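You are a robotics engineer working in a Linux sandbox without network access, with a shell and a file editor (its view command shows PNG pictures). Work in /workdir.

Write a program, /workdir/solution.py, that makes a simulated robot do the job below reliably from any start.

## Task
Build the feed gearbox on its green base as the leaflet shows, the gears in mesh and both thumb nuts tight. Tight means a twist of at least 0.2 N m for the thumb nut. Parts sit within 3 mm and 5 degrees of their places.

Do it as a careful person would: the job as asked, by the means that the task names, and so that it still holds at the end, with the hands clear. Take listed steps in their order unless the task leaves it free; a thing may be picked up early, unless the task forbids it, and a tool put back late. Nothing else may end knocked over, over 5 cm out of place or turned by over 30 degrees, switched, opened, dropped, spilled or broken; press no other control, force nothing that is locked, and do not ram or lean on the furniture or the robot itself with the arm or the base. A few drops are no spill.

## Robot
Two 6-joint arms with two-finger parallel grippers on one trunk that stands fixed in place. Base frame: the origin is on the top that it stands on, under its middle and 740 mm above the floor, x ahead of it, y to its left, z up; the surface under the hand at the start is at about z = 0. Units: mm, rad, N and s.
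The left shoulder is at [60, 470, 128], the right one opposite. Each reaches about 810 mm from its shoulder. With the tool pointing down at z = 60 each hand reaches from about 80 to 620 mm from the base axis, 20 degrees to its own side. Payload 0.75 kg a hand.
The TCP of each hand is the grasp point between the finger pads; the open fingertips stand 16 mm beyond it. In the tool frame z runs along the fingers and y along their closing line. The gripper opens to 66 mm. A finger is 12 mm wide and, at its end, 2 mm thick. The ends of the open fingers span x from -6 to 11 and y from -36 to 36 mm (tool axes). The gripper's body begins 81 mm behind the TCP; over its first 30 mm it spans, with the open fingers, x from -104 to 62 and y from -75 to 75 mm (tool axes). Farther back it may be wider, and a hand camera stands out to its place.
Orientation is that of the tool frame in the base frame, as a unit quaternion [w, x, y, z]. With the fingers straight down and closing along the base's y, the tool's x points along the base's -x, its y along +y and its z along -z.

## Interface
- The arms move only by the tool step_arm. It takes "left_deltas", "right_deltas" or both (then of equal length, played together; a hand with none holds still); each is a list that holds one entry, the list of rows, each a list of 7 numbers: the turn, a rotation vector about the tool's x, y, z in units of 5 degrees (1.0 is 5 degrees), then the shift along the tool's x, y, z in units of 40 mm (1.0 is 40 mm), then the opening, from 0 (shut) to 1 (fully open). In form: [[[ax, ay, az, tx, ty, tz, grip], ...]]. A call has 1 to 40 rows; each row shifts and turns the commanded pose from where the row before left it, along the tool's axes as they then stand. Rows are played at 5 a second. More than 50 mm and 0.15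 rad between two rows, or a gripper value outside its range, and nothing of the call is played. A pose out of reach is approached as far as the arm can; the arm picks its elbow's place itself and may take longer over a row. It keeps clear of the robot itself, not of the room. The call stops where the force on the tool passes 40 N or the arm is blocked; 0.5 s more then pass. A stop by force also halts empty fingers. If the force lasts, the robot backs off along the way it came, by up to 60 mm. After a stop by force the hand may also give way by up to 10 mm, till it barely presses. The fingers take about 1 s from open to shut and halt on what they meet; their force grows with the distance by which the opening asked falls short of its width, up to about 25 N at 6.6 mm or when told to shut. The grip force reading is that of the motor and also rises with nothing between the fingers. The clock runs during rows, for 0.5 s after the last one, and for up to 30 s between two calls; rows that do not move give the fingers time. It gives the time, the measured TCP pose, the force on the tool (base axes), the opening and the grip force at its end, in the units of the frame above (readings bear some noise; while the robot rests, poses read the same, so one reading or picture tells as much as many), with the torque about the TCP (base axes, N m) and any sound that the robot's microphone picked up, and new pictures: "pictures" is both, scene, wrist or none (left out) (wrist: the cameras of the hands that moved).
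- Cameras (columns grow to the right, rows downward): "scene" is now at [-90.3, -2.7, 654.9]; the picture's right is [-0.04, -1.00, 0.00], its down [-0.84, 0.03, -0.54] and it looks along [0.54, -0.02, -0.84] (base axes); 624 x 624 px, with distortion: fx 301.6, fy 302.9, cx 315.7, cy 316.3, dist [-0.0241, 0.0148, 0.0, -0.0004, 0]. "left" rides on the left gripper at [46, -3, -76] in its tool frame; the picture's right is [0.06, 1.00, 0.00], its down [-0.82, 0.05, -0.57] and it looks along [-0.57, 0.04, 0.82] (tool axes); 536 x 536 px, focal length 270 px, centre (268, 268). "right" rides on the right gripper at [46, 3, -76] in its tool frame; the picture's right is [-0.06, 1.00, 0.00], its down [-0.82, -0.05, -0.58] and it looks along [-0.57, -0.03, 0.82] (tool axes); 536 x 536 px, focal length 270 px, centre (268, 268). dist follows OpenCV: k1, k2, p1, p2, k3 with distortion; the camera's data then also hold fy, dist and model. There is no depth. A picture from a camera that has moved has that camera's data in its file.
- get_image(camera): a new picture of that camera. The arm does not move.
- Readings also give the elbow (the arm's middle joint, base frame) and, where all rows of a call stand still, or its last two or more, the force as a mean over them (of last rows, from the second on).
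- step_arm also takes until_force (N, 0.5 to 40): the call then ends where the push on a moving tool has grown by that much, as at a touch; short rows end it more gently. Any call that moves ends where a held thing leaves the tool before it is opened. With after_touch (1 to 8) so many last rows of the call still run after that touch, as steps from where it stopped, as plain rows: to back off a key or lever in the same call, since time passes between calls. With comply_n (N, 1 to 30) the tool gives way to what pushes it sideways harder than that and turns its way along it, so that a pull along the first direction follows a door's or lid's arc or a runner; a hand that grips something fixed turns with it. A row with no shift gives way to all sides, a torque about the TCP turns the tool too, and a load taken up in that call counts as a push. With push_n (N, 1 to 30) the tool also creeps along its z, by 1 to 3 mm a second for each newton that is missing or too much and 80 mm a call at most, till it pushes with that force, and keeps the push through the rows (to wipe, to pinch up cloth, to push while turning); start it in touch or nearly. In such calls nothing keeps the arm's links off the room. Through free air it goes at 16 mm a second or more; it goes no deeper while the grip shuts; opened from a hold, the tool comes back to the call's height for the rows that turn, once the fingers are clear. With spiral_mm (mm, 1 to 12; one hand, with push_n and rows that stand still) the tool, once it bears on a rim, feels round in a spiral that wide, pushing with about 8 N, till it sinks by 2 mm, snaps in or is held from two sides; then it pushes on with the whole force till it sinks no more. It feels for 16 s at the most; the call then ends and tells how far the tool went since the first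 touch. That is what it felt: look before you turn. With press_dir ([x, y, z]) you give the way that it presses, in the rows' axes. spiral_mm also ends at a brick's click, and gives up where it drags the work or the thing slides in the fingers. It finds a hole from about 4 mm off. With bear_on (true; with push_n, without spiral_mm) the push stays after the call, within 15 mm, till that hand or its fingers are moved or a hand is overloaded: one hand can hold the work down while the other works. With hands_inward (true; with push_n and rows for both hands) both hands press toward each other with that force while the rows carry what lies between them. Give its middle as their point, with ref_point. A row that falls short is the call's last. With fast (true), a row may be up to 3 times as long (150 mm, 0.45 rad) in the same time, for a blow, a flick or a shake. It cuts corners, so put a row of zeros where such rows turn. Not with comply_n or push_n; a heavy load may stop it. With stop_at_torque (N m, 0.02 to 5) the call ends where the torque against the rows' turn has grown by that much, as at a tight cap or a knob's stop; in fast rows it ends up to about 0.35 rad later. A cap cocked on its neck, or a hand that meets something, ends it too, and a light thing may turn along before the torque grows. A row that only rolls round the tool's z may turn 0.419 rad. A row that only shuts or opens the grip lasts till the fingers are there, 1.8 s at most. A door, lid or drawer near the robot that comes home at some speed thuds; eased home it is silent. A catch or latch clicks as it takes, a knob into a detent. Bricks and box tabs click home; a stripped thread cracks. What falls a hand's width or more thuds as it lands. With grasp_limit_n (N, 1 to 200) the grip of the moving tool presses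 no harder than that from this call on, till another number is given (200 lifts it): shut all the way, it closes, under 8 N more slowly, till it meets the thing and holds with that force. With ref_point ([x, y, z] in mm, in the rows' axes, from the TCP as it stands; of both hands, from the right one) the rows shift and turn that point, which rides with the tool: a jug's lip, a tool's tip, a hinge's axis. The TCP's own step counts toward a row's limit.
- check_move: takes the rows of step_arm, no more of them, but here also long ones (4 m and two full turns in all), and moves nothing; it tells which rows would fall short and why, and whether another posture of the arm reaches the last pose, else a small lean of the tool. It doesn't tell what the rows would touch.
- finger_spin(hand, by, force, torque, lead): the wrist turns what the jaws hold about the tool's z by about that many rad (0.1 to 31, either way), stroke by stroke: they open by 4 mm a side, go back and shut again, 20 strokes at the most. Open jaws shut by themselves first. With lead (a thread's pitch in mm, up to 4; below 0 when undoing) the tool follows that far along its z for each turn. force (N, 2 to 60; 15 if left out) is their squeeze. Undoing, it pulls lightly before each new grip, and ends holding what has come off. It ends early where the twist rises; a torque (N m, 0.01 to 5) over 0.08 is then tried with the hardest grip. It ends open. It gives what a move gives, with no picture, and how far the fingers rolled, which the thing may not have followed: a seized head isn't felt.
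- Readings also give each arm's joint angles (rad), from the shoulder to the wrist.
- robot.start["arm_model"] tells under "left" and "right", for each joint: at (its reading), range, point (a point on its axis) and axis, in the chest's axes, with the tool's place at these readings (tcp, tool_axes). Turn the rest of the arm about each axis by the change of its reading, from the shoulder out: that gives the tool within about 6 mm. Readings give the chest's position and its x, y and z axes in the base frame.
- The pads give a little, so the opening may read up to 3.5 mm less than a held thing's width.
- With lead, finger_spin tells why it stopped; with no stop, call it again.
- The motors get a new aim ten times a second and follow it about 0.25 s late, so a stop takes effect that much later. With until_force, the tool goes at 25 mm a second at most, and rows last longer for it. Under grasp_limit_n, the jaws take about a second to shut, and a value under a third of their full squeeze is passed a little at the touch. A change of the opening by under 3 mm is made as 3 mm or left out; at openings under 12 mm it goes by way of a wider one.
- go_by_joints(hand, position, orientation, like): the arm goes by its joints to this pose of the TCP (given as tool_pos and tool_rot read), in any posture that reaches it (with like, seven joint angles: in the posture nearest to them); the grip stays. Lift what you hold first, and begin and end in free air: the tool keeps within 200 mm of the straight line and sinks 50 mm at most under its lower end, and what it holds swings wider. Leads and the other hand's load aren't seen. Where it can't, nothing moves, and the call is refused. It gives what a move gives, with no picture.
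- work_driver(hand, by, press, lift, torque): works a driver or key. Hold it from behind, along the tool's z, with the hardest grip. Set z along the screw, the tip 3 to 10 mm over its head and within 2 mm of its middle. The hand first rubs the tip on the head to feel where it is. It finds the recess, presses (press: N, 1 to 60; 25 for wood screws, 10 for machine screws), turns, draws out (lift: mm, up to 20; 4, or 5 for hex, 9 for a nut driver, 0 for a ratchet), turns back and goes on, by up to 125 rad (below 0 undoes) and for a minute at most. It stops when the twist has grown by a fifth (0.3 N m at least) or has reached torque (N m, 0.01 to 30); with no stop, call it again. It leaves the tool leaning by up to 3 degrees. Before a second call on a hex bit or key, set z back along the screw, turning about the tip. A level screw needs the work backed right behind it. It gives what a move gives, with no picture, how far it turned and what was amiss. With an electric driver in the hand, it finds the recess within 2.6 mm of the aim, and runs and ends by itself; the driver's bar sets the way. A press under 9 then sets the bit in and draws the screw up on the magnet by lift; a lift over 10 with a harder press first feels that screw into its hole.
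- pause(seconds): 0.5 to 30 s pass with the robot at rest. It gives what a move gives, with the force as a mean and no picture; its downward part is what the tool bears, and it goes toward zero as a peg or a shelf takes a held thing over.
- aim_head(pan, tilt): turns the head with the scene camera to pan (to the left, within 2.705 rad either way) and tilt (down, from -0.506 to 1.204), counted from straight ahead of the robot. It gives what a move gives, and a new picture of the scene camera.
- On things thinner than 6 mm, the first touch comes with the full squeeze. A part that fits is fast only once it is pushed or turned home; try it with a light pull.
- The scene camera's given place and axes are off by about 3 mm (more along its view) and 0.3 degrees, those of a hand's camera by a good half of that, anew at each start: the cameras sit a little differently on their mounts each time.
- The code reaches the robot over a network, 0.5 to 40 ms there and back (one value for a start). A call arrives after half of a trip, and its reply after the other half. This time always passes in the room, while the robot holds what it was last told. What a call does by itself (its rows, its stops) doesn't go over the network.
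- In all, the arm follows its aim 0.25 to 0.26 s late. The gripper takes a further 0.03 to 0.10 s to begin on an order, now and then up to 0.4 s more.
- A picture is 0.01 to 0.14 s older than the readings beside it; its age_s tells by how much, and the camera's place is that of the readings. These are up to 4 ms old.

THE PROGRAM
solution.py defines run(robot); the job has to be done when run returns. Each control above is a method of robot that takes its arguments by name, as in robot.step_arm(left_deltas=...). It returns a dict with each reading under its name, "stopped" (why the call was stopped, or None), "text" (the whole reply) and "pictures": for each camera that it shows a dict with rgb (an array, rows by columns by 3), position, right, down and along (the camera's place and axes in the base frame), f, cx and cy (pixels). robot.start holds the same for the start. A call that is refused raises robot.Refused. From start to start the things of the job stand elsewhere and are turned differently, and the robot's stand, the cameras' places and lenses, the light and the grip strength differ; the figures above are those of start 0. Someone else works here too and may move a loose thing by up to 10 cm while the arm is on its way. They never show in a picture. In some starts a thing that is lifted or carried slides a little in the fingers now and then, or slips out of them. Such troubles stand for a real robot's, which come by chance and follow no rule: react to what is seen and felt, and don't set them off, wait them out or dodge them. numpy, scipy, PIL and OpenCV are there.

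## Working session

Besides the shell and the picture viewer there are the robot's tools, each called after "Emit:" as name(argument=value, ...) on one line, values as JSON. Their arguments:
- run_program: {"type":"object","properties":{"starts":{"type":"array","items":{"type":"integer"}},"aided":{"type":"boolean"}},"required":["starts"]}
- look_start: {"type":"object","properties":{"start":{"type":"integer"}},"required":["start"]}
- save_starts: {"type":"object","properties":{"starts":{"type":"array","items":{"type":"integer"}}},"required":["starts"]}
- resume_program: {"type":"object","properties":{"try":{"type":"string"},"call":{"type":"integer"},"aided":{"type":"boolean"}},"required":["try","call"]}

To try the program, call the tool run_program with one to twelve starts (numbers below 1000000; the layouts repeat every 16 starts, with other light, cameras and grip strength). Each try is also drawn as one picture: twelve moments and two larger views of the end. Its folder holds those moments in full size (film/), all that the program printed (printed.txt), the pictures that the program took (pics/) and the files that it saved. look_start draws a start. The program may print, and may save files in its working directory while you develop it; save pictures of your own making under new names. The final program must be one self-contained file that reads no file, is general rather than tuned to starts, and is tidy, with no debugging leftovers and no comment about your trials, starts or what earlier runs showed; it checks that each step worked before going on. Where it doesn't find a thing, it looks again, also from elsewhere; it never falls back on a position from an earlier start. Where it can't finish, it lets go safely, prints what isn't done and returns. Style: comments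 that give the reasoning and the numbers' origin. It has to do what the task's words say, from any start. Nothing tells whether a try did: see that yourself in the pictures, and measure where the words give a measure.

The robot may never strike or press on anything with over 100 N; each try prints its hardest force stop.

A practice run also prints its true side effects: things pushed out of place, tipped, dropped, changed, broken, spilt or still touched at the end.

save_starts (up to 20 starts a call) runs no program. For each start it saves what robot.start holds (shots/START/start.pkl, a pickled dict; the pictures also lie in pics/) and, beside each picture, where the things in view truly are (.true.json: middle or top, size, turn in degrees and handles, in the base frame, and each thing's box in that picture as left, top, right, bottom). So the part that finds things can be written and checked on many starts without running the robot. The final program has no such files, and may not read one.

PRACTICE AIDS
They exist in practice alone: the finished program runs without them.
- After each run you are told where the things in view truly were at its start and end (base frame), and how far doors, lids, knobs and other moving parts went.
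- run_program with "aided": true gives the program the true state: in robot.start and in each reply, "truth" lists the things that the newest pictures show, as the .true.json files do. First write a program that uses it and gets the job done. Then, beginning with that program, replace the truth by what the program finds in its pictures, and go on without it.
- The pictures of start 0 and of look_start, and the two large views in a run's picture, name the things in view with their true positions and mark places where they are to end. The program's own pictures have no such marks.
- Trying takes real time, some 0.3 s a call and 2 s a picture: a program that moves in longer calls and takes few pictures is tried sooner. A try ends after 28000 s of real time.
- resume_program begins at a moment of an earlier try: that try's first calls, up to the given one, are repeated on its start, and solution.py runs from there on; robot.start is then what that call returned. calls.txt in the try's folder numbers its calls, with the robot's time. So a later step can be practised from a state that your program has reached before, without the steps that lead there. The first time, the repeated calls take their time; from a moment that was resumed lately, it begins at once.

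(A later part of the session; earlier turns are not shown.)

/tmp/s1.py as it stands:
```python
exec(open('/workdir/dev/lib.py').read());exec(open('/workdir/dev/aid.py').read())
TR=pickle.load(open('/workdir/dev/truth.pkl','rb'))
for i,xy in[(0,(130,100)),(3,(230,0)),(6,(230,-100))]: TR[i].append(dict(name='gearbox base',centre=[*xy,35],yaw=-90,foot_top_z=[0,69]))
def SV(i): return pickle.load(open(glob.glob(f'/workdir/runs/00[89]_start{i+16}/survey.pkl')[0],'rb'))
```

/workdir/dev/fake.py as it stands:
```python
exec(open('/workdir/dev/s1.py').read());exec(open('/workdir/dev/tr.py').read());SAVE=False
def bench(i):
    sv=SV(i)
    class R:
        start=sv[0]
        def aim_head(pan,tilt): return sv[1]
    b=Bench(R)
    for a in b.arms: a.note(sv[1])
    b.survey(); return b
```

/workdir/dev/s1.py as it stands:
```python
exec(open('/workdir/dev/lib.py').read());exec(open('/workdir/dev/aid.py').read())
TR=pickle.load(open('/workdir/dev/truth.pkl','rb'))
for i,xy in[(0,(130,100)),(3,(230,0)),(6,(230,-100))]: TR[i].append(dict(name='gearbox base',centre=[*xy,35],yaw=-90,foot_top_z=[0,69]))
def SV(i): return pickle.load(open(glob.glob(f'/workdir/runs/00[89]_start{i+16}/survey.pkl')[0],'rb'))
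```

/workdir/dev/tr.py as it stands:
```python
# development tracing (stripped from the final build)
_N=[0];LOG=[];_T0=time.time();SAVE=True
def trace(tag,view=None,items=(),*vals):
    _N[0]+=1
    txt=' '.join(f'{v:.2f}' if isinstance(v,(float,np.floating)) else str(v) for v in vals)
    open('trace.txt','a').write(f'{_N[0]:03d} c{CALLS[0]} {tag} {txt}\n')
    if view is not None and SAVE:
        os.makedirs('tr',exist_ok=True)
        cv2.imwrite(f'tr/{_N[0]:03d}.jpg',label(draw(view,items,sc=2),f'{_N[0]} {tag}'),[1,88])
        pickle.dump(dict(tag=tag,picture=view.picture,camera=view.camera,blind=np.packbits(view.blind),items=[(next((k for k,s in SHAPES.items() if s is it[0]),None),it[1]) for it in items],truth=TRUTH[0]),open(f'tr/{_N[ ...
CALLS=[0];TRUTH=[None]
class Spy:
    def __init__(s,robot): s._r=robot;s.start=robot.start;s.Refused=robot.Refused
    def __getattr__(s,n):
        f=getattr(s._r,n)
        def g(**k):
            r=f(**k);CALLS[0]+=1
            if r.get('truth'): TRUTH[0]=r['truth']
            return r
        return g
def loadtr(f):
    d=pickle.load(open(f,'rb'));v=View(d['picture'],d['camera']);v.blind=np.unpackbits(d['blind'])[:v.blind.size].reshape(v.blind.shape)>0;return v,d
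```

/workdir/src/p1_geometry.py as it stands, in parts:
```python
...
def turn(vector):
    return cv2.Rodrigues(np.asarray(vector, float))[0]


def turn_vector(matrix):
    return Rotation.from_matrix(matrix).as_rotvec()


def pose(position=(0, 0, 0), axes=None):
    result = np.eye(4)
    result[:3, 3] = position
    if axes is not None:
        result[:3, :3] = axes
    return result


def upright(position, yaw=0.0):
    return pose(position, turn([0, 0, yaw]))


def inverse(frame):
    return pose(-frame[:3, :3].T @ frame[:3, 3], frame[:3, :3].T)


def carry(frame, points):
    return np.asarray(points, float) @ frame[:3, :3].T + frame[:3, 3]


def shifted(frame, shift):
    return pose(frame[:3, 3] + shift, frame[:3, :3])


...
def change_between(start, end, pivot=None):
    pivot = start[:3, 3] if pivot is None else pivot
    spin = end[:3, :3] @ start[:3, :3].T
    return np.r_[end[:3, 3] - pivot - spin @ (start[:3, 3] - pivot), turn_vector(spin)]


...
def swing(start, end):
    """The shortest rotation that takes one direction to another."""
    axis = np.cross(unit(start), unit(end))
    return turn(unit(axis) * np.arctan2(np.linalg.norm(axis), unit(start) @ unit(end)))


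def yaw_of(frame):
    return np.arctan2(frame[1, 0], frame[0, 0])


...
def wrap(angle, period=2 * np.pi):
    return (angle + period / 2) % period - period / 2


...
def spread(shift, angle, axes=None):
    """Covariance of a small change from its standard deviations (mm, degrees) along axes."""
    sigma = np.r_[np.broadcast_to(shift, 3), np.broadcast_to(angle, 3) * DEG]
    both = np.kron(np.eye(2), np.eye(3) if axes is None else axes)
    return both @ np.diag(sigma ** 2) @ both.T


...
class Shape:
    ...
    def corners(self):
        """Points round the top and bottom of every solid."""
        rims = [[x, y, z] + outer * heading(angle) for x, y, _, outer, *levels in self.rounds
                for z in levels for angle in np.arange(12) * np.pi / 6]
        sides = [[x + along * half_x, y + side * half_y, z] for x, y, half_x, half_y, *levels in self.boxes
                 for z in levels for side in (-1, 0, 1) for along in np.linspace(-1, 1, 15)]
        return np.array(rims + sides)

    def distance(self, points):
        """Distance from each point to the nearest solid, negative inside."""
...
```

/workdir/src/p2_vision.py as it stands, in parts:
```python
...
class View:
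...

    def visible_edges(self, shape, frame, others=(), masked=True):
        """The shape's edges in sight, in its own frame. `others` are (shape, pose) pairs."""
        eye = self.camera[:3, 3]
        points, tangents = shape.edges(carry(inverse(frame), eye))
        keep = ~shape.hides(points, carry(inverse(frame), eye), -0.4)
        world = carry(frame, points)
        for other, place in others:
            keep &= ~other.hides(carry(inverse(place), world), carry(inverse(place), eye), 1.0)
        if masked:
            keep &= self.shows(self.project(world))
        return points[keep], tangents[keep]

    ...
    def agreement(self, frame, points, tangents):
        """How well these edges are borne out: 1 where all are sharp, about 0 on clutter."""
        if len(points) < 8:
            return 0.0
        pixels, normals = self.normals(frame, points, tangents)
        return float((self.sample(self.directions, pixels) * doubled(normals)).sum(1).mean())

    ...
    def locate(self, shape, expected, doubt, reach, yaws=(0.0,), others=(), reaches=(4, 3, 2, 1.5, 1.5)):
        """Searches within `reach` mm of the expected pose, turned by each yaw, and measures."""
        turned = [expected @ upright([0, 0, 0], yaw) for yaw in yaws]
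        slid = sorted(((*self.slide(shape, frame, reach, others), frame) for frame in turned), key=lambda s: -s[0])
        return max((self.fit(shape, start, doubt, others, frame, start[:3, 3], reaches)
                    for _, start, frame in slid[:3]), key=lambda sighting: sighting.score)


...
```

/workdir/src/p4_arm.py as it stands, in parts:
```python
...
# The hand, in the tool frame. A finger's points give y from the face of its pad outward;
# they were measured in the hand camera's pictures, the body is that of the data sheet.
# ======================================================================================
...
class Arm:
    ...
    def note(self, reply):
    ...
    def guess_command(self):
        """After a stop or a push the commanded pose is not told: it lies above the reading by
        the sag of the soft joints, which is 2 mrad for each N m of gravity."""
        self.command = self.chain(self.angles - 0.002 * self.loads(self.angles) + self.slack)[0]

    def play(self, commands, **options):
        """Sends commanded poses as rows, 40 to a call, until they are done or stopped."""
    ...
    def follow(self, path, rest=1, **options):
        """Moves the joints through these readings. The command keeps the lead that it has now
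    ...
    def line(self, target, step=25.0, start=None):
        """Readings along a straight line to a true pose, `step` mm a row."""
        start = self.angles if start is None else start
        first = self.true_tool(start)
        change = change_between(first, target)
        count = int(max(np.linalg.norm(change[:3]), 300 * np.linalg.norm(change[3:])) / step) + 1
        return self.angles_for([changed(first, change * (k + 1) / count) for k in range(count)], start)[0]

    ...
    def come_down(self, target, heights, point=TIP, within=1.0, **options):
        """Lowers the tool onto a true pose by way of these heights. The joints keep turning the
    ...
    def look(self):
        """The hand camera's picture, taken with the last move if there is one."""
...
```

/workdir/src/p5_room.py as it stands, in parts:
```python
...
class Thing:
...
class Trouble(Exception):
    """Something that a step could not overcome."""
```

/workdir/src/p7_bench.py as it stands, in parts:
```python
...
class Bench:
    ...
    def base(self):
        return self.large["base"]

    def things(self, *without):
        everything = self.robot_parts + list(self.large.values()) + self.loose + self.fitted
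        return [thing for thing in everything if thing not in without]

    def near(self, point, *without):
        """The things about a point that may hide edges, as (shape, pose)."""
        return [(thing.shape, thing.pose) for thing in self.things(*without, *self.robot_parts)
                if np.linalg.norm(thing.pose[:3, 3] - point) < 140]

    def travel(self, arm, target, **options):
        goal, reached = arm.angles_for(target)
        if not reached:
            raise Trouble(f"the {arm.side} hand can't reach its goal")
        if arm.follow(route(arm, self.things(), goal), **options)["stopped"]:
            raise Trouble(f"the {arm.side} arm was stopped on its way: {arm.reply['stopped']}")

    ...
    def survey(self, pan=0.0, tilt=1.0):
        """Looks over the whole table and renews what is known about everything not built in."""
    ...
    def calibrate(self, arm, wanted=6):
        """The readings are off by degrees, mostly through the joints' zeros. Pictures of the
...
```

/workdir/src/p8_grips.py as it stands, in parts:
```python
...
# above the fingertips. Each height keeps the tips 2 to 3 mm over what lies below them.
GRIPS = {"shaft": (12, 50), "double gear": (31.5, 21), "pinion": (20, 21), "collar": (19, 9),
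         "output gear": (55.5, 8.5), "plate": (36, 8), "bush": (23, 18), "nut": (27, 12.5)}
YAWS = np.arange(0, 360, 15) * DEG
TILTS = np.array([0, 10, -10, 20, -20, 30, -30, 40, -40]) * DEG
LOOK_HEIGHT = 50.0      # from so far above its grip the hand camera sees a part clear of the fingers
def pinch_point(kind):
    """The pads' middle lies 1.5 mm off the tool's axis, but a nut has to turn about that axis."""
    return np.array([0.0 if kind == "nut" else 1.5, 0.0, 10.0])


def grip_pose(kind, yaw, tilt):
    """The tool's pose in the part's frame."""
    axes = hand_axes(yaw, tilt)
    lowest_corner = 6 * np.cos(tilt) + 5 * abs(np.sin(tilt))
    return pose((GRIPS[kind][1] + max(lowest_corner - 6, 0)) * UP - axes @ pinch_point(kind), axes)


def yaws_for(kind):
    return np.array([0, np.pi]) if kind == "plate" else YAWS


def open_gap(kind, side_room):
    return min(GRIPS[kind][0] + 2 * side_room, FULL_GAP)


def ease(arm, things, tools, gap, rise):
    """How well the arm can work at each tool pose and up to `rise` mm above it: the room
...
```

```bash
cd /workdir; python3 - <<'E'
def sub(f,a,b):
    s=open(f).read(); assert s.count(a)==1,(f,a,s.count(a)); open(f,'w').write(s.replace(a,b))
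sub('src/p8_grips.py','''    return np.array([0, np.pi]) if kind == "plate" else YAWS
''','''    """The hand's yaws in the part's frame. On teeth, each pad bridges a gap and rests on two."""
    count, first = {"plate": (2, 0), "double gear": (14, 0), "output gear": (26, 0.5)}.get(kind, (24, 0))
    return (np.arange(count) + first) * 2 * np.pi / count
''')
sub('src/p8_grips.py','YAWS = np.arange(0, 360, 15) * DEG\n','')
E
cat >> src/p8_grips.py <<'E'


class Place:
    """Where a part is to be set down, and how far above that it first meets what guides it."""

    def __init__(self, kind, frame, depth=0.0, on_base=False):
        self.kind, self.pose, self.depth, self.on_base = kind, frame, depth, on_base
        self.rise = depth + 24      # the height from which the hand looks before it comes down
        self.tilts = TILTS[:1] if kind == "nut" and on_base else TILTS


def sight(view, kind, expected, doubt, reach, others):
    """Finds a part within `reach` mm of its expected pose, whichever way its teeth stand."""
    shape = SHAPES[kind]
    yaws = np.arange(4) * np.pi / 2 / shape.teeth if shape.teeth else (0.0,)
    found = view.locate(shape, expected, doubt, reach, yaws, others)
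    if kind == "double gear":
        # The large wheel fits after every tooth, but the small one only after half a turn.
        turned = [found.pose @ upright([0, 0, 0], k * np.pi / 13) for k in range(13)]
        best = max(turned, key=lambda frame: view.agreement(frame, *view.visible_edges(shape, frame, others)))
        prior = pose(expected[:3, 3], swing(best[:3, 2], expected[:3, 2]) @ best[:3, :3])
        found = view.fit(shape, best, doubt, others, prior, reaches=(2, 1.5, 1.5))
    return found
E
cat > src/p9_handling.py <<'E'


# ======================================================================================
# Handling: finding a part, picking it up and setting it down.
# ======================================================================================

class Handler(Bench):
    def plan(self, part, place, arms=None):
        """The best way to take the part to the place, as (merit, arm, tool pose at the part), or None."""
        grips = np.array([grip_pose(part.kind, yaw, tilt) for tilt in place.tilts for yaw in yaws_for(part.kind)])
        best, rows = None, (len(place.tilts), -1)
        for arm in arms or self.arms:
            take = ease(arm, self.things(), part.pose @ grips, open_gap(part.kind, 7), LOOK_HEIGHT)
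            if np.isinf(take).all():
                continue
            give = ease(arm, self.things(part), place.pose @ grips, open_gap(part.kind, 4), place.rise)
            # A hand that is already over the part should not turn far from where it has measured.
            if arms:
                take -= 3 * np.linalg.norm(turn_vector(part.pose[:3, :3] @ grips[:, :3, :3] @ arm.tool[:3, :3].T), axis=1)
            merit = take.reshape(rows) + (give.reshape(rows).max(1) - 0.1 * np.abs(place.tilts) / DEG)[:, None]
            if np.isfinite(merit.max()) and (best is None or merit.max() > best[0]):
                best = merit.max(), arm, part.pose @ grips[merit.argmax()]
        return best

    def relay(self, part, place):
        """A free place on the table, to which one hand can bring the part and from which a hand
        can take it on."""
        spots = np.array([[x, y, 0.0] for x in range(100, 501, 25) for y in range(-300, 301, 25)])
        room = np.min([thing.shape.distance(carry(inverse(thing.pose), spots + 5 * UP)) for thing in self.things(part)], 0)
        room -= SHAPES[part.kind].corners()[:, 0].max()
        first, second = (min(self.arms, key=lambda arm: np.linalg.norm(arm.shoulder - frame[:3, 3]))
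                         for frame in (part.pose, place.pose))
        stretch = sum(np.maximum(np.linalg.norm(spots - arm.shoulder * [1, 1, 0], axis=1) - 520, 0) for arm in (first, second))
        for k in np.argsort(0.3 * stretch - np.minimum(room, 45))[:40]:
            spot = Place(part.kind, upright(spots[k], yaw_of(self.base.pose)))
            if room[k] > 18 and self.plan(part, spot) and self.plan(Thing(part.kind, spot.pose), place):
                return spot
        raise Trouble(f"no hand can bring the {part.kind} to its place")

    # ---------------------------------------------------------------- picking up

    def examine(self, arm, part, reach):
        """Measures a loose part in the hand camera's picture and settles what it is."""
        view, others = arm.look(), self.near(part.pose[:3, 3], part)
        doubt = spread([10, 10, 2], [1, 1, 10], part.pose[:3, :3])
        found = {kind: sight(view, kind, part.pose, doubt, reach, others) for kind in part.kinds}
        # Where one shape is a part of another, both fit: the one that explains more edges wins.
        best = max(sighting.score for sighting in found.values())
        kind = max(found, key=lambda name: (found[name].score - 0.7 * best) * found[name].count)
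        trace(f"examine {kind}", view, [(SHAPES[kind], found[kind].pose, others)], *[x for k, s in found.items() for x in (k, s.score, s.count)],
              change_between(part.pose, found[kind].pose) * [1, 1, 1, 57, 57, 57])
        if found[kind].score < 0.45:
            part.kinds = ()
        else:
            part.__init__(kind, found[kind].pose)
        if part in self.loose and part not in self.identified:
            self.identified.append(part)
        return bool(part.kinds)

    def pick_up(self, part, place):
        """Takes the part in a grip that suits the place. Returns the arm, or None if it has to be tried anew."""
        _, arm, tool = self.plan(part, place)
        arm.opening = open_gap(part.kind, 7)
        self.travel(arm, shifted(tool, LOOK_HEIGHT * UP), pictures="wrist")
        if not self.examine(arm, part, 16) or part.kind != place.kind:
            return None
        plan = self.plan(part, place, [arm])
        if plan is None:
            return None
        grip = inverse(part.pose) @ plan[2]
        if np.linalg.norm(change_between(arm.tool, plan[2])[3:]) > 20 * DEG:
            self.travel(arm, shifted(plan[2], LOOK_HEIGHT * UP))
        arm.follow(arm.line(shifted(plan[2], 22 * UP), 10), pictures="wrist")
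        expected = part.pose
        if not self.examine(arm, part, 5):
            return None
        grip = inverse(self.turned_like(part.pose, expected)) @ self.turned_like(part.pose, expected) @ grip
        arm.come_down(self.turned_like(part.pose, expected) @ grip, (8, 0), within=1.3)
        arm.grip(0)
        trace("closed", None, (), arm.gap, arm.reply[arm.side + "_grip_force"])
        hold = inverse(arm.tool) @ part.pose
        # Closing centres the part between the pads.
        hold[1, 3] -= carry(hold, GRIPS[part.kind][1] * UP)[1]
        if not -4.5 < arm.gap - GRIPS[part.kind][0] < 2:
            arm.grip(open_gap(part.kind, 7))
            arm.follow(arm.line(shifted(arm.tool, LOOK_HEIGHT * UP), 10))
            return None
        self.forget(part)
        arm.part, arm.hold = part, hold
        arm.follow(arm.line(shifted(arm.tool, LOOK_HEIGHT * UP), 7), pictures="wrist")
        self.check_hold(arm, arm.look())
        return arm

    @staticmethod
    def turned_like(frame, other, period=1e-6):
        """The frame turned about its own axis to the other's yaw."""
        return pose(frame[:3, 3], swing(other[:3, 2], frame[:3, 2]) @ other[:3, :3])

    def forget(self, part):
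        if part is self.large.get("plate"):
            del self.large["plate"]
        rack = self.large.get("rack")
        self.slots = [slot for slot in self.slots
                      if not rack or np.linalg.norm(carry(rack.pose, slot[1]) - part.pose[:3, 3]) > 20]
        self.loose, self.identified = ([thing for thing in group if thing is not part] for group in (self.loose, self.identified))

    def check_hold(self, arm, view):
        """Measures where the part sits in the fingers. The pads fix it across; it can slide along them and swivel."""
        expected, pinch = arm.tool @ arm.hold, carry(arm.tool, pinch_point(arm.part.kind))
        others = self.near(pinch)
        doubt = spread([2, 0.4, 2], [1, 3, 3], arm.tool[:3, :3])
        found = view.fit(arm.part.shape, expected, doubt, others, pivot=pinch, reaches=(8, 6, 4, 3, 2, 1.5, 1.5))
        trace(f"hold {arm.part.kind}", view, [(arm.part.shape, found.pose, others)], found.score, found.count,
              change_between(arm.hold, inverse(arm.tool) @ found.pose, pinch_point(arm.part.kind)) * [1, 1, 1, 57, 57, 57], arm.gap)
        if found.score > 0.4:
            arm.hold = inverse(arm.tool) @ found.pose
        return found.score > 0.4

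    # ---------------------------------------------------------------- setting down

    def bring(self, arm, place, yaws):
        """Carries the part over its place, turned by the most convenient of these yaws. Returns its goal."""
        goals = np.array([place.pose @ upright([0, 0, 0], yaw) for yaw in yaws])
        merit = ease(arm, self.things(), goals @ inverse(arm.hold), open_gap(place.kind, 4), place.rise)
        if np.isinf(merit).all():
            raise Trouble(f"the hand can't set the {place.kind} down in this grip")
        self.travel(arm, shifted(goals[merit.argmax()], place.rise * UP) @ inverse(arm.hold), pictures="wrist")
        return goals[merit.argmax()]

    def let_go(self, arm, rise):
        part = arm.part
        part.pose = arm.tool @ arm.hold
        arm.grip(open_gap(part.kind, 4))
        arm.part = None
        arm.follow(arm.line(shifted(arm.tool, rise * UP), 8), pictures="wrist")
        return part

    def set_aside(self, arm, place):
        """Stands the part on the table."""
        goal = self.bring(arm, place, np.arange(24) * 15 * DEG)
        self.check_hold(arm, arm.look())
        arm.follow(arm.line(shifted(goal, 6 * UP) @ inverse(arm.hold), 8))
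        arm.follow(arm.line(shifted(goal, -6 * UP) @ inverse(arm.hold), 2), rest=2)
        trace("set aside", None, (), (arm.tool @ arm.hold)[:3, 3], goal[:3, 3])
        self.identified.append(self.let_go(arm, LOOK_HEIGHT))
E
cat > src/pa_build.py <<'E'


# ======================================================================================
# Building: the leaflet's steps.
# ======================================================================================

SHAFT_TOP, PLATE_TOP = 72.0, POST_TOP + 10
# Each part in the leaflet's order, with its place along the base (x runs to the right of one
# who reads the label), the height of its underside, and that of the rim or tip that it meets first.
STEPS = ([("shaft", x, 4.0, BASE_TOP) for x in (0, -HOLE_PITCH, HOLE_PITCH)]
         + [("double gear", 0, BASE_TOP, SHAFT_TOP), ("pinion", -HOLE_PITCH, BASE_TOP, SHAFT_TOP),
            ("collar", HOLE_PITCH, BASE_TOP, SHAFT_TOP), ("output gear", HOLE_PITCH, BASE_TOP + 14, SHAFT_TOP),
            ("plate", 0, POST_TOP, SHAFT_TOP)]
         + [("bush", x, POST_TOP, SHAFT_TOP) for x in (0, -HOLE_PITCH, HOLE_PITCH)]
         + [("nut", x, PLATE_TOP, STUD_TOP) for x in (-POST_PITCH, POST_PITCH)])


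class Builder(Handler):
    def fetch(self, place):
        """Brings a hand to hold a part for this place, and returns its arm."""
        for _ in range(10):
            self.survey()
            parts = [thing for thing in self.things(*self.fitted) if place.kind in thing.kinds]
            trace("survey", None, (), [(t.kind, t.pose[:2, 3].astype(int).tolist()) for t in parts])
            if not parts:
                raise Trouble(f"the {place.kind} was not found")
            part = min(parts, key=lambda thing: (thing.kinds.index(place.kind), len(thing.kinds),
                                                 np.linalg.norm(thing.pose[:3, 3] - place.pose[:3, 3])))
            part.kind, part.shape = place.kind, SHAPES[place.kind]
            goal = place if self.plan(part, place) else self.relay(part, place)
            arm = self.pick_up(part, goal)
            if arm and goal is place:
                return arm
            if arm:
                self.set_aside(arm, goal)
        raise Trouble(f"the {place.kind} could not be picked up")

    def register(self, arm):
        """Measures the held part, the base and what stands on it in one picture. Returns the
        small change that takes the base's poses to where this arm finds them just now."""
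        view = arm.look()
        held = []
        if arm.part:
            self.check_hold(arm, view)
            held = [(arm.part.shape, arm.tool @ arm.hold)]
        tip = carry(arm.tool, TIP)
        found = view.fit(self.base.shape, self.base.pose, spread(2, 0.4), held + self.near(tip, self.base), pivot=tip,
                         reaches=(6, 4, 3, 2, 1.5, 1.5))
        fix = found.pose @ inverse(self.base.pose) if found.score > 0.4 else np.eye(4)
        view.camera = inverse(fix) @ view.camera
        held = [(shape, inverse(fix) @ frame) for shape, frame in held]
        items = [(self.base.shape, self.base.pose, held + self.near(tip, self.base))]
        notes = []
        for part in self.fitted:
            others = held + self.near(part.pose[:3, 3], part)
            if part.kind == "shaft":
                seen = view.fit(part.shape, part.pose, spread([0.2, 0.2, 0.7], [1.2, 1.2, 0.01]), others,
                                part.place.pose, carry(part.place.pose, 8 * UP), (5, 3, 2, 1.5))
            elif part.shape.teeth:
                seen = sight(view, part.kind, self.turned_like(part.place.pose, part.pose), spread([0.6, 0.6, 1], [0.7, 0.7, 10]), 1, others)
            else:
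                seen = view.fit(part.shape, part.pose, spread([0.7, 0.7, 1], [0.5, 0.5, 0.5]), others,
                                self.turned_like(part.place.pose, part.pose))
            part.seen = seen.score > 0.45 and seen.count > 25
            if part.seen:
                part.pose = seen.pose
                items.append((part.shape, part.pose, others))
            top = carry(inverse(part.place.pose) @ seen.pose, [0, 0, 68 if part.kind == "shaft" else 0]) - [0, 0, 68 if part.kind == "shaft" else 0]
            notes.append(f"\n      {part.kind} {seen.score:.2f} {seen.count} {top.round(1)} yaw {yaw_of(inverse(self.base.pose) @ seen.pose) / DEG:.1f}")
        trace("register", view, items, found.score, found.count, change_between(self.base.pose, found.pose, tip) * [1, 1, 1, 57, 57, 57], *notes)
        return fix

    def mesh_yaws(self, place):
        """The yaws at which the part's teeth fall into the gaps of the double gear's."""
        teeth = SHAPES[place.kind].teeth
        double = next(part for part in self.fitted if part.kind == "double gear")
        yaw, pitch = yaw_of(inverse(self.base.pose) @ double.pose), 2 * np.pi / teeth
        # Count in pitches from the line between the shafts to a tooth, each wheel in its own
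        # sense: in mesh the two counts add up to one half.
        if place.kind == "pinion":
            other, towards, first = (yaw + np.pi / 26 - np.pi) * 26 / (2 * np.pi), 0, 0
        else:
            other, towards, first = yaw * 14 / (2 * np.pi), np.pi, np.pi / 26
        return towards - first + (0.5 - other + np.arange(teeth)) * pitch

    def fit_part(self, place):
        arm = self.fetch(place)
        meshes = place.kind in ("pinion", "output gear")
        goal = self.bring(arm, place, self.mesh_yaws(place) if meshes else yaws_for(place.kind))
        shaft = next((part for part in self.fitted if part.kind == "shaft" and place.kind not in ("shaft", "plate", "nut")
                      and np.linalg.norm(part.place.pose[:2, 3] - place.pose[:2, 3]) < 5), None)
        for height in (10, 3):
            fix = self.register(arm)
            entry = shifted(goal, place.depth * UP)
            if shaft:
                entry[:2, 3] = carry(shaft.pose, 68 * UP)[:2]
            arm.come_down(fix @ shifted(entry, height * UP) @ inverse(arm.hold), (0,) if height > 5 else (3, 0), arm.hold[:3, 3],
                          3 if height > 5 else 0.6, **({"pictures": "wrist"} if height > 5 else {}))

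        def state(tag):
            trace(tag, None, (), change_between(goal, inverse(fix) @ arm.tool @ arm.hold) * [1, 1, 1, 57, 57, 57],
                  np.array(arm.reply[arm.side + "_wrist_force"]), arm.reply["stopped"])
            return (inverse(fix) @ arm.tool @ arm.hold)[2, 3] - goal[2, 3]

        state("above")
        if place.kind == "nut":
            arm.follow(arm.line(fix @ shifted(entry, -5 * UP) @ inverse(arm.hold), 2), rest=2, pictures="wrist")
            state("on stud")
            fix = self.register(arm)
            for _ in range(3):
                arm.note(self.robot.finger_spin(hand=arm.side, by=31, force=15, torque=0.3, lead=1.25))
                arm.guess_command()
                trace("spin", None, (), arm.reply["text"][:500])
                state("spun")
            arm.opening = arm.gap
        else:
            arm.follow(arm.line(fix @ shifted(entry, -7 * UP) @ inverse(arm.hold), 2), rest=2)
            if state("entered") > place.depth - 3:
                arm.play([arm.command] * 4, push_n=6, spiral_mm=4, press_dir=(-UP @ arm.tool[:3, :3]).tolist())
                trace("spiral", None, (), arm.reply["text"][:400])
                state("spiralled")
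            if meshes:
                goal = min((place.pose @ upright([0, 0, 0], yaw) for yaw in self.mesh_yaws(place)),
                           key=lambda frame: abs(wrap(yaw_of(frame) - yaw_of(goal))))
                arm.come_down(fix @ shifted(goal, 15 * UP) @ inverse(arm.hold), (8, 0), arm.hold[:3, 3], 3)
                state("over teeth")
            if place.depth > 30 or place.kind != "":
                arm.follow(arm.line(fix @ shifted(goal, -5 * UP) @ inverse(arm.hold), 3), rest=2, pictures="wrist")
            state("down")
            fix = self.register(arm)
            state("seen")
        part = self.let_go(arm, place.rise + 15)
        part.pose, part.place = inverse(fix) @ part.pose, place
        self.fitted.append(part)
        self.register(arm)

    def build(self, steps=STEPS):
        self.survey()
        for arm in self.arms:
            self.calibrate(arm)
        for kind, x, z, entry in steps:
            self.fit_part(Place(kind, self.base.pose @ pose([x, 0, z]), entry - z, True))
E
python3 - <<'E'
def sub(f,a,b):
    s=open(f).read(); assert s.count(a)==1,(f,a,s.count(a)); open(f,'w').write(s.replace(a,b))
sub('/workdir/src/p9_handling.py','''        grip = inverse(self.turned_like(part.pose, expected)) @ self.turned_like(part.pose, expected) @ grip
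''','')
sub('/workdir/src/p9_handling.py','frame, other, period=1e-6','frame, other')
E
cat > /tmp/r7.py <<'E'
exec(open('/workdir/dev/fake.py').read().replace('Bench(R)','Builder(R)'))
for i in map(int,sys.argv[1:]):
    b=bench(i);out=[];t0=time.time()
    for kind,x,z,entry in STEPS:
        place=Place(kind,b.base.pose@pose([x,0,z]),entry-z,True)
        parts=[t for t in b.things(*b.fitted) if kind in t.kinds]
        part=min(parts,key=lambda t:(t.kinds.index(kind),len(t.kinds),np.linalg.norm(t.pose[:3,3]-place.pose[:3,3])))
        part.kind,part.shape=kind,SHAPES[kind]
        p=b.plan(part,place);s=''
        if not p:
            try:
                r=b.relay(part,place);q=b.plan(part,r);s=f'>{q[1].side[0]}{r.pose[:2,3].astype(int).tolist()}';p=b.plan(Thing(kind,r.pose),place)
            except Trouble as e: out.append(kind+' FAIL');continue
        out.append(f'{kind[:3]}{s}:{p[1].side[0]}{np.degrees(np.arccos(-p[2][2,2])):.0f}/{p[0]:.0f}')
        b.forget(part);part.pose=place.pose;b.fitted.append(part)
    print(i,' '.join(out),round(time.time()-t0))
E
(python3 /tmp/r7.py 0 1 2 3 4 5 6 7 > /tmp/a.txt 2>&1 & python3 /tmp/r7.py 8 9 10 11 12 13 14 15 > /tmp/b.txt 2>&1; wait); cat /tmp/a.txt /tmp/b.txt | cut -c1-260
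```

```text
0 sha:l0/18 sha:l0/18 sha:l0/18 dou:r10/19 pin:r20/17 col:l0/18 out:r0/19 pla:l0/19 bus:l0/19 bus:l0/19 bus:l0/19 nut>r[300, -25]:l0/20 nut:r0/20 21
1 sha:l0/18 sha:l0/18 sha:l0/18 dou:r0/20 pin:r0/19 col:r0/18 out:r0/19 pla:l0/18 bus:l0/19 bus:l0/19 bus:l0/19 nut>r[125, -25]:l0/20 nut:r0/20 22
2 sha:l0/18 sha:l0/18 sha:l0/18 dou:l20/17 pin:r20/15 col:r0/17 out:r0/18 pla:l0/18 bus:l0/19 bus:l0/19 bus:l0/19 nut>l[500, 300]:l0/20 nut:r0/20 18
3 sha:l0/18 sha:l0/18 sha:l0/18 dou:r0/20 pin:r0/19 col:r0/18 out:r0/19 pla:l0/19 bus:l0/19 bus:l0/19 bus:l0/19 nut>r[125, 25]:l0/19 nut:r0/20 22
4 sha:l0/18 sha:l0/18 sha:l0/18 dou:r20/17 pin:r20/15 col:l0/17 out:r10/18 pla:l0/19 bus:l0/19 bus:l0/19 bus:l0/19 nut>r[125, -25]:l0/20 nut:r0/20 18
5 sha:l0/18 sha:l0/18 sha:l0/18 dou:r10/19 pin:l0/19 collar FAIL out:r0/19 pla:r0/18 bus:l0/19 bus:l0/19 bus:l0/19 nut>r[125, 25]:l0/19 nut:r0/20 46
6 sha:l10/16 sha:l0/17 sha:l20/15 dou:r0/20 pin:r0/19 col:r0/18 out:r0/19 pla:r0/19 bus:l20/16 bus:l10/18 bus:l20/15 nut:r0/20 nut:r0/20 17
7 sha:l0/18 sha:l0/18 sha:l0/18 dou:r0/20 pin:r0/19 col:r0/18 out:r0/19 pla:r0/19 bus:l0/19 bus:l0/19 bus:l0/19 nut>r[125, -25]:l0/20 nut:r0/20 18
8 sha:l0/18 sha:l0/18 sha:l0/18 dou:l10/19 pin:r0/19 col:r0/18 out:r0/19 pla:l0/19 bus:l0/19 bus:l0/19 bus:l0/19 nut>r[125, -25]:l0/20 nut:r0/20 23
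9 sha:l0/18 sha:l0/18 sha:l0/18 dou:r0/19 pin:r10/18 col:r0/18 out:r0/19 pla:l0/19 bus:l0/19 bus:l0/19 bus:l10/18 nut>r[125, 25]:l0/19 nut:r0/20 23
10 sha:l0/18 sha:l0/18 sha:l0/18 dou:r0/20 pin:r0/19 col:r10/17 out:r0/19 pla:r0/18 bus:l0/19 bus:l0/19 bus:l0/19 nut>r[125, 0]:l0/19 nut:r0/20 22
11 sha:l0/18 sha:l0/18 sha:l0/18 dou:r0/20 pin:r0/19 col:r0/18 out:r0/19 pla:l0/19 bus:l0/19 bus:l0/19 bus:l0/19 nut>r[125, -25]:l0/20 nut:r0/20 20
12 sha:l0/18 sha:l0/18 sha:l0/18 dou:r0/20 pin:r0/19 col:r0/18 out:r0/19 pla:l0/18 bus:l0/19 bus:l0/19 bus:l0/19 nut>r[125, 25]:l0/19 nut:r0/20 17
13 sha:l0/18 sha:l0/18 sha:l0/18 dou:r10/17 pin:l20/17 col:r0/18 out:r0/18 pla:l0/19 bus:l0/19 bus:l0/19 bus:l0/19 nut>r[125, -25]:l0/20 nut:r0/20 19
14 sha:l10/16 sha:l0/18 sha:l20/15 dou:r0/19 pin:r0/19 col:r0/18 out:r0/19 pla:r0/19 bus:r10/17 bus:l0/18 bus:l20/15 nut:r0/20 nut>r[100, -300]:r0/20 17
15 sha:l0/18 sha:l0/18 sha:l0/18 dou:r0/20 pin:l0/19 col:r0/18 out:r0/19 pla:l0/19 bus:l0/19 bus:l0/19 bus:l0/19 nut>r[375, 0]:l0/19 nut:r0/20 37
```

```bash
cd /workdir; cat > /tmp/r8.py <<'E'
exec(open('/workdir/dev/fake.py').read().replace('Bench(R)','Builder(R)'))
b=bench(5)
print([(t.kind,t.pose[:3,3].round().tolist()) for t in b.loose[6:]])
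E
python3 /tmp/r8.py
python3 - <<'E'
def sub(f,a,b):
    s=open(f).read(); assert s.count(a)==1,(f,a,s.count(a)); open(f,'w').write(s.replace(a,b))
sub('/workdir/src/p9_handling.py','''        for k in np.argsort(0.3 * stretch - np.minimum(room, 45))[:40]:''','''        detour = np.linalg.norm(spots - place.pose[:3, 3], axis=1)
        for k in np.argsort(0.3 * stretch + 0.03 * detour - np.minimum(room, 45))[:40]:''')
E
cat > solution.py <<'E'
for f in('lib','aid','tr'): exec(open(f'/workdir/dev/{f}.py').read())
def run(robot):
    robot=Spy(robot);b=Builder(robot)
    try: b.build(STEPS[:5])
    except Exception:
        import traceback;trace('EXC',None,(),traceback.format_exc()[-900:])
E
```

```text
[('collar', [332.0, -276.0, -0.0]), ('pinion', [365.0, 199.0, 0.0]), ('double gear', [67.0, -326.0, 0.0]), ('output gear', [73.0, -115.0, 0.0]), ('nut', [413.0, -295.0, 0.0]), ('nut', [443.0, -116.0, 0.0]), ('nut', [265.0, -562.0, 0.0])]
```

Emit:
run_program(starts=[3,7], aided=true)

```text
start 3: the program ran to its end; ended at 289 s after 139 calls; force stops 0; side effects: none; picture: runs/013_start3/film.png
truly, at the start (base frame, mm): gear shaft middle [267.0, 330.0, 38.0], turned -59.0 degrees; flanged bush middle [212.0, 297.0, 30.0], turned -59.0 degrees; gear shaft middle [296.0, 282.0, 38.0], turned -59.0 degrees; flanged bush middle [241.0, 249.0, 30.0], turned -59.0 degrees; gear shaft middle [325.0, 234.0, 38.0], turned -59.0 degrees; flanged bush middle [270.0, 201.0, 30.0], turned -59.0 degrees; small pinion middle [140.0, -341.0, 13.0], turned 128.0 degrees; double gear middle [409.0, -342.0, 13.0], turned 121.0 degrees; spacer collar middle [288.0, -288.0, 17.0], turned -6.0 degrees; output gear middle [111.0, -239.0, 6.0], turned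 67.0 degrees; bearing plate middle [336.0, -12.0, 25.0], turned -83.0 degrees; thumb nut middle [322.0, -151.0, 19.0], turned 85.0 degrees; thumb nut middle [420.0, -101.0, 9.0], turned -92.0 degrees; gear board middle [256.0, -250.0, 5.0], turned -91.0 degrees; plate rest middle [336.0, -12.0, 10.0], turned -83.0 degrees; shaft board middle [269.0, 266.0, 10.0], turned -59.0 degrees
truly, at the end (base frame, mm): gear shaft middle [230.0, -40.0, 40.0], turned -91.0 degrees; flanged bush middle [212.0, 297.0, 30.0], turned -59.0 degrees; gear shaft middle [230.0, 40.0, 40.0], turned -90.0 degrees; flanged bush middle [241.0, 249.0, 30.0], turned -59.0 degrees; gear shaft middle [230.0, 0.0, 40.0], turned -92.0 degrees; flanged bush middle [270.0, 202.0, 30.0], turned -59.0 degrees; small pinion middle [230.0, 40.0, 35.0], turned 146.0 degrees; double gear middle [230.0, 0.0, 35.0], turned 169.0 degrees; spacer collar middle [288.0, -288.0, 17.0], turned -6.0 degrees; output gear middle [111.0, -239.0, 6.0], turned 67.0 degrees; bearing plate middle [336.0, -12.0, 25.0], turned -83.0 degrees; thumb nut middle [322.0, -151.0, 19.0], turned 85.0 degrees; thumb nut middle [420.0, -101.0, 9.0], turned -92.0 degrees; gearbox base middle [230.0, 0.0, 35.0], turned -90.0 degrees; plate rest middle [336.0, -12.0, 10.0], turned -83.0 degrees; shaft board middle [268.0, 266.0, 10.0], turned -59.0 degrees

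start 7: the program ran to its end; ended at 274 s after 120 calls; force stops 0; side effects: none; picture: runs/013_start7/film.png
truly, at the start (base frame, mm): gear shaft middle [215.0, 268.0, 38.0], turned -115.0 degrees; flanged bush middle [157.0, 295.0, 30.0], turned -115.0 degrees; gear shaft middle [192.0, 217.0, 38.0], turned -115.0 degrees; flanged bush middle [134.0, 244.0, 30.0], turned -115.0 degrees; gear shaft middle [168.0, 167.0, 38.0], turned -115.0 degrees; flanged bush middle [110.0, 194.0, 30.0], turned -115.0 degrees; small pinion middle [423.0, -116.0, 13.0], turned -101.0 degrees; double gear middle [209.0, -323.0, 23.0], turned -138.0 degrees; spacer collar middle [230.0, -240.0, 17.0], turned 82.0 degrees; output gear middle [388.0, -293.0, 6.0], turned -1.0 degrees; bearing plate middle [346.0, 8.0, 25.0], turned -100.0 degrees; thumb nut middle [379.0, -204.0, 9.0], turned -6.0 degrees; thumb nut middle [370.0, -353.0, 9.0], turned -105.0 degrees; plate rest middle [346.0, 8.0, 10.0], turned -100.0 degrees; gearbox base middle [230.0, 0.0, 35.0], turned -90.0 degrees; gear board middle [260.0, -250.0, 5.0], turned -90.0 degrees
truly, at the end (base frame, mm): gear shaft middle [230.0, -40.0, 40.0], turned -134.0 degrees; flanged bush middle [157.0, 296.0, 30.0], turned -115.0 degrees; gear shaft middle [230.0, 40.0, 40.0], turned -119.0 degrees; flanged bush middle [133.0, 245.0, 30.0], turned -115.0 degrees; gear shaft middle [230.0, 0.0, 40.0], turned -121.0 degrees; flanged bush middle [109.0, 195.0, 30.0], turned -115.0 degrees; small pinion middle [230.0, 40.0, 35.0], turned -91.0 degrees; double gear middle [230.0, 0.0, 35.0], turned -116.0 degrees; spacer collar middle [230.0, -240.0, 17.0], turned 82.0 degrees; output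 gear middle [388.0, -293.0, 6.0], turned -1.0 degrees; bearing plate middle [346.0, 8.0, 25.0], turned -100.0 degrees; thumb nut middle [370.0, -353.0, 9.0], turned -105.0 degrees; gearbox base middle [230.0, 0.0, 35.0], turned -90.0 degrees; plate rest middle [346.0, 8.0, 10.0], turned -100.0 degrees; shaft board middle [162.0, 232.0, 10.0], turned -115.0 degrees; gear board middle [260.0, -250.0, 5.0], turned -90.0 degrees
```

```bash
cd /workdir; grep -v "calibrate" runs/013_start3/trace.txt | cut -c1-170 | sed 's/  */ /g' | awk 'NR<=32 || NR>=88' | head -120
```

```text
013 c20 survey [('shaft', [260, 329]), ('shaft', [288, 281]), ('shaft', [317, 233]), ('nut', [413, -102]), ('nut', [312, -150])]
014 c21 examine shaft shaft 0.69 98 [ 1.72 -1.91 -0.88 -0.19 -0.48 -0.02]
015 c22 examine shaft shaft 0.78 104 [0.09 0.65 0.27 0.19 0.03 0. ]
016 c24 miss [-1.04 -0.25 -0.3 0.04 -0.06 -0.04]
017 c25 closed 10.70 33.30
018 c26 hold shaft 0.79 88 [-0.11 -0.06 -0.08 0.13 0.42 -0.03] 10.70
019 c27 hold shaft 0.78 88 [ 0.67 -0.01 -1.47 -0.04 -0.43 -0.01] 10.70
020 c27 register 0.94 190 [ 0.08 -0.73 1.33 0.14 -0.29 -0.18]
021 c28 miss [-3.06 -0.45 -0.58 0.42 0.18 -0.27]
022 c29 miss [-0.44 -0.83 0.75 -0.05 -0.34 -0.37]
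023 c29 hold shaft 0.69 88 [ 0.12 -0.04 -0.21 0.03 -0.1 -0.04] 10.70
024 c29 register 0.94 168 [ 0.23 0.03 0.76 -0.1 -0.06 -0.16]
025 c31 miss [ 0.76 0.63 -0.44 0.06 -0.12 0.3 ]
026 c32 miss [-1.08 -0.1 -0.27 -0.2 0.31 0.14]
027 c33 miss [ 0.86 -0.42 0.67 0. -0.22 -0.01]
028 c34 miss [ 0. -0.15 -0.24 -0.03 -0.06 -0.02]
029 c34 above [-0. 0.15 19.24 0.03 0.06 0.02] [-1.2 4.1 -2.3] None
030 c35 entered [ 0.27 -0.37 9.94 -0.1 -0.12 0.08] [-0.1 0.8 1.6] None
031 c36 down [ 0.68 -1.15 1.15 -0.38 -0.34 0.05] [-0.6 -1.6 12.1] None
032 c36 hold shaft 0.75 61 [ 1.1 -0.19 -1.15 0.16 2.18 -0.47] 10.70
033 c36 register 0.96 131 [ 0.85 -0.11 0.72 0.18 0.16 -0.05]
034 c36 seen [-1.51 1.12 2.37 1.15 0.65 0.42] [-0.6 -1.6 12.1] None
035 c38 register 0.94 181 [ 0.03 -0.92 1.39 0.29 -0.13 0.08] 
 shaft 0.87 98 [-0.5 0.3 0.1] yaw 0.0
036 c40 survey [('shaft', [260, 329]), ('shaft', [288, 281]), ('nut', [413, -102]), ('nut', [312, -150])]
037 c41 examine shaft shaft 0.70 98 [ 1.6 -1.14 -0.91 -0.1 -0.61 0. ]
038 c42 examine shaft shaft 0.78 104 [ 0.48 -0.4 0.11 -0.02 -0.27 -0.01]
039 c44 miss [ 0.04 0.22 1.53 0.07 0.08 -0.07]
040 c45 miss [ 0.03 -0.37 -0.17 -0.05 -0.25 0.03]
041 c46 closed 10.70 32.90
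042 c47 hold shaft 0.80 90 [-0.33 -0.06 0.42 0.19 0.85 -0.04] 10.70
043 c48 hold shaft 0.79 88 [ 0.51 -0.01 -1.08 0.03 -0.32 -0.01] 10.70
085 c84 examine double gear double gear 0.74 280 output gear 0.22 194 [ 9.22 -3.05 -0.12 -0.6 -0.15 120.89]
086 c85 examine double gear double gear 0.72 280 [-0.07 0.14 -0.58 0.14 -0.17 0.3 ]
087 c87 miss [-0.67 0.63 -0.05 0.11 -0.23 0.06]
088 c88 closed 31.00 32.70
089 c89 hold double gear 0.64 223 [ 0.32 0.11 -0.35 0.26 -0.35 0.38] 31.00
090 c90 hold double gear 0.70 223 [-0.11 -0. 0.1 0.38 0.29 -0.01] 31.00
091 c90 register 0.85 131 [ 0.79 0.44 0.79 -0.18 0.17 -0.03] 
 shaft 0.00 0 [ 1. -0.2 0.3] yaw 0.0 
 shaft 0.00 0 [ 1. -0.2 -0. ] yaw 0.0 
 shaft 0.77 86 [-0.1 -0.4 0.5] yaw -0.0
092 c91 miss [-1.8 1.73 3.14 0.34 0.14 0.66]
093 c92 miss [ 0.35 0.64 -0.27 -0.27 -0.21 -0.16]
094 c92 hold double gear 0.67 222 [-0.03 0.01 0. 0.04 0.06 -0.21] 31.00
095 c92 register 0.87 135 [ 0.35 0.41 0.56 -0.41 0.13 -0.01] 
 shaft 0.00 0 [ 1. -0.2 0.3] yaw 0.0 
 shaft 0.96 16 [-0.5 -0.4 0. ] yaw -0.0 
 shaft 0.80 86 [ 0.4 -0.4 0.6] yaw 0.0
096 c94 miss [ 1.21 0.43 0.18 0.13 -0.04 -0.18]
097 c95 miss [ 1.18 0.28 1.48 0.23 0.01 -0.18]
098 c96 miss [ 0.12 -0.83 0.79 -0.12 -0.06 0.08]
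099 c97 miss [-0.47 -0.43 -0.11 -0.12 -0.06 0.08]
100 c98 miss [-0.25 1.78 1.27 0.29 -0.09 0.08]
101 c99 above [ 0.67 -1.63 56. -0.07 -0.05 0.03] [-1.1 -3.6 -5. ] None
102 c100 entered [-0.09 0.69 47.17 0.38 -0.19 -0.12] [ 0.3 -0.4 1. ] None
103 c101 down [ 0.5 0.51 -0.4 0.3 -0.13 0.07] [-0.4 0.7 10.6] None
104 c101 hold double gear 0.75 138 [ 0.19 -0.14 -0.57 -0.97 -0.44 0.89] 31.00
105 c101 register 0.93 101 [ 0.59 0.08 0.1 -0.23 0.3 0.02] 
 shaft 0.71 96 [-0. -0.4 0.9] yaw 0.0 
 shaft 0.77 89 [ 1. -0.4 1. ] yaw 0.0 
 shaft 0.82 100 [ 0.3 -0.6 0.7] yaw 0.0
106 c101 seen [-0.05 0.4 0.61 0.92 0.39 -0.86] [-0.4 0.7 10.6] None
107 c103 register 0.86 198 [ 0.18 -0.13 0.22 -0.11 -0.06 0.02] 
 shaft 0.56 84 [-0.4 0.1 0. ] yaw 0.0 
 shaft 0.84 108 [-0.5 0. 0.2] yaw -0.0 
 shaft 0.79 86 [-0.3 -0.3 0.1] yaw -0.0 
 double gear 0.74 224 [-0.4 0.2 0.9] yaw -103.3
108 c105 survey [('pinion', [128, -338])]
109 c106 examine pinion pinion 0.63 147 bush 0.37 111 [ 7.93 -3.67 -4.28 -0.33 0.25 0.3 ]
110 c107 examine pinion pinion 0.68 144 [-0.07 -0.09 -0.31 -0.4 0.14 25.01]
111 c109 miss [-0.77 0.74 0.46 -0.1 0.05 0.4 ]
112 c110 closed 31.00 33.30
113 c114 survey [('pinion', [136, -341])]
114 c115 examine pinion pinion 0.71 148 [ 0.34 -0.4 0.1 0.12 0.21 0.51]
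115 c116 examine pinion pinion 0.72 141 [-0.08 -1.02 1.56 -0.35 -0.36 -0.02]
116 c118 miss [-0.42 -0.49 0.41 -0.14 0.06 -0.05]
117 c119 closed 18.80 33.00
118 c120 hold pinion 0.69 91 [-0.35 0.36 -0.11 0.18 0.44 2.54] 18.80
119 c121 hold pinion 0.47 94 [-0.21 -0.38 1.07 -0.38 4.47 2.21] 18.80
120 c121 register 0.86 116 [-0.07 -1.11 0.01 0.29 -0.02 0.02] 
 shaft 0.78 78 [-1.2 0.1 1. ] yaw 0.0 
 shaft 0.00 0 [-0.5 0. 0.2] yaw -0.0 
 shaft 0.00 0 [-0.3 -0.3 0.1] yaw -0.0 
 double gear 0.71 240 [-1.3 0.2 -0.2] yaw -103.0
121 c122 miss [-1.19 -0.05 5.41 0.69 -0.36 0.23]
122 c123 miss [-0.06 -0.07 -1.11 0.01 0.29 -0.22]
123 c123 hold pinion 0.54 94 [ 0.53 -0.3 -0.98 -0.77 -0.11 0.61] 18.80
124 c123 register 0.86 111 [ 0.09 -1.39 0.63 0.06 -0.1 0.09] 
 shaft 0.74 80 [-1.5 0.1 0.5] yaw 0.0 
 shaft 0.67 10 [-0. -0.1 0. ] yaw -0.0 
 shaft 0.00 0 [-0.3 -0.3 0.1] yaw -0.0 
 double gear 0.77 230 [-1.8 0.2 -0.7] yaw -103.3
125 c125 miss [ 0.75 0.24 -0.53 0.2 -0.23 -0.04]
126 c126 miss [-0.7 -0.75 -0.18 -0.17 0.21 -0.02]
127 c127 miss [-0.29 1.19 0.89 0.3 0.01 -0.11]
128 c128 miss [ 0.44 -1.38 -2.08 -0.26 0.13 -0.03]
129 c129 miss [ 1.86 -0.97 0.18 -0.21 -0.27 -0.04]
130 c130 above [-0.54 -0.41 54.8 -0.23 -0.1 0.1 ] [-2.6 -6.1 -3.4] None
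131 c131 entered [ 0.65 1.14 45.37 0. -0.2 0.06] [-0.1 0.3 5.6] None
132 c133 miss [ 0.33 -0.09 3.94 -0.12 -0.33 0.02]
133 c134 miss [ 0.41 -0.09 3.87 0.18 0.22 -0.2 ]
134 c135 miss [ 0.67 0.22 3.65 0.24 -0.03 0.03]
135 c136 miss [ 0.49 0.6 1.02 0.38 -0.21 -0.07]
136 c136 over teeth [-0.49 -0.6 13.98 -0.38 0.21 0.07] [-1. 3.9 -0.2] None
137 c137 down [ 0.29 0.16 -0.69 0.08 0. -0.15] [-0.8 -0.7 15.5] None
138 c137 hold pinion 0.48 56 [-0.17 0.36 -0.93 0.24 1.04 1.83] 18.60
139 c137 register 0.74 157 [ 0.27 -0.58 0.51 -0.17 0.01 -0.1 ] 
 shaft 0.25 86 [-1.3 0.3 -0.3] yaw 0.0 
 shaft 0.78 100 [ 0.7 -0.6 0.9] yaw 0.0 
 shaft 0.00 0 [-0.3 -0.3 0.1] yaw -0.0 
 double gear 0.72 152 [-0.8 -0.3 -0.4] yaw -101.0
140 c137 seen [-0.16 -0.78 0.38 -0.7 -0.11 -1.83] [-0.8 -0.7 15.5] None
141 c139 register 0.79 192 [ 0.24 -1.58 0.72 0.22 -0.03 0.05] 
 shaft 0.48 80 [-1.5 0.4 0.1] yaw 0.0 
 shaft 0.72 88 [-0.8 -0. 0.5] yaw 0.0 
 shaft 0.00 0 [-0.3 -0.3 0.1] yaw -0.0 
 double gear 0.71 222 [-1.1 -0.5 -0.4] yaw -100.6 
 pinion 0.53 95 [-0.1 0.1 0.4] yaw 159.8
```

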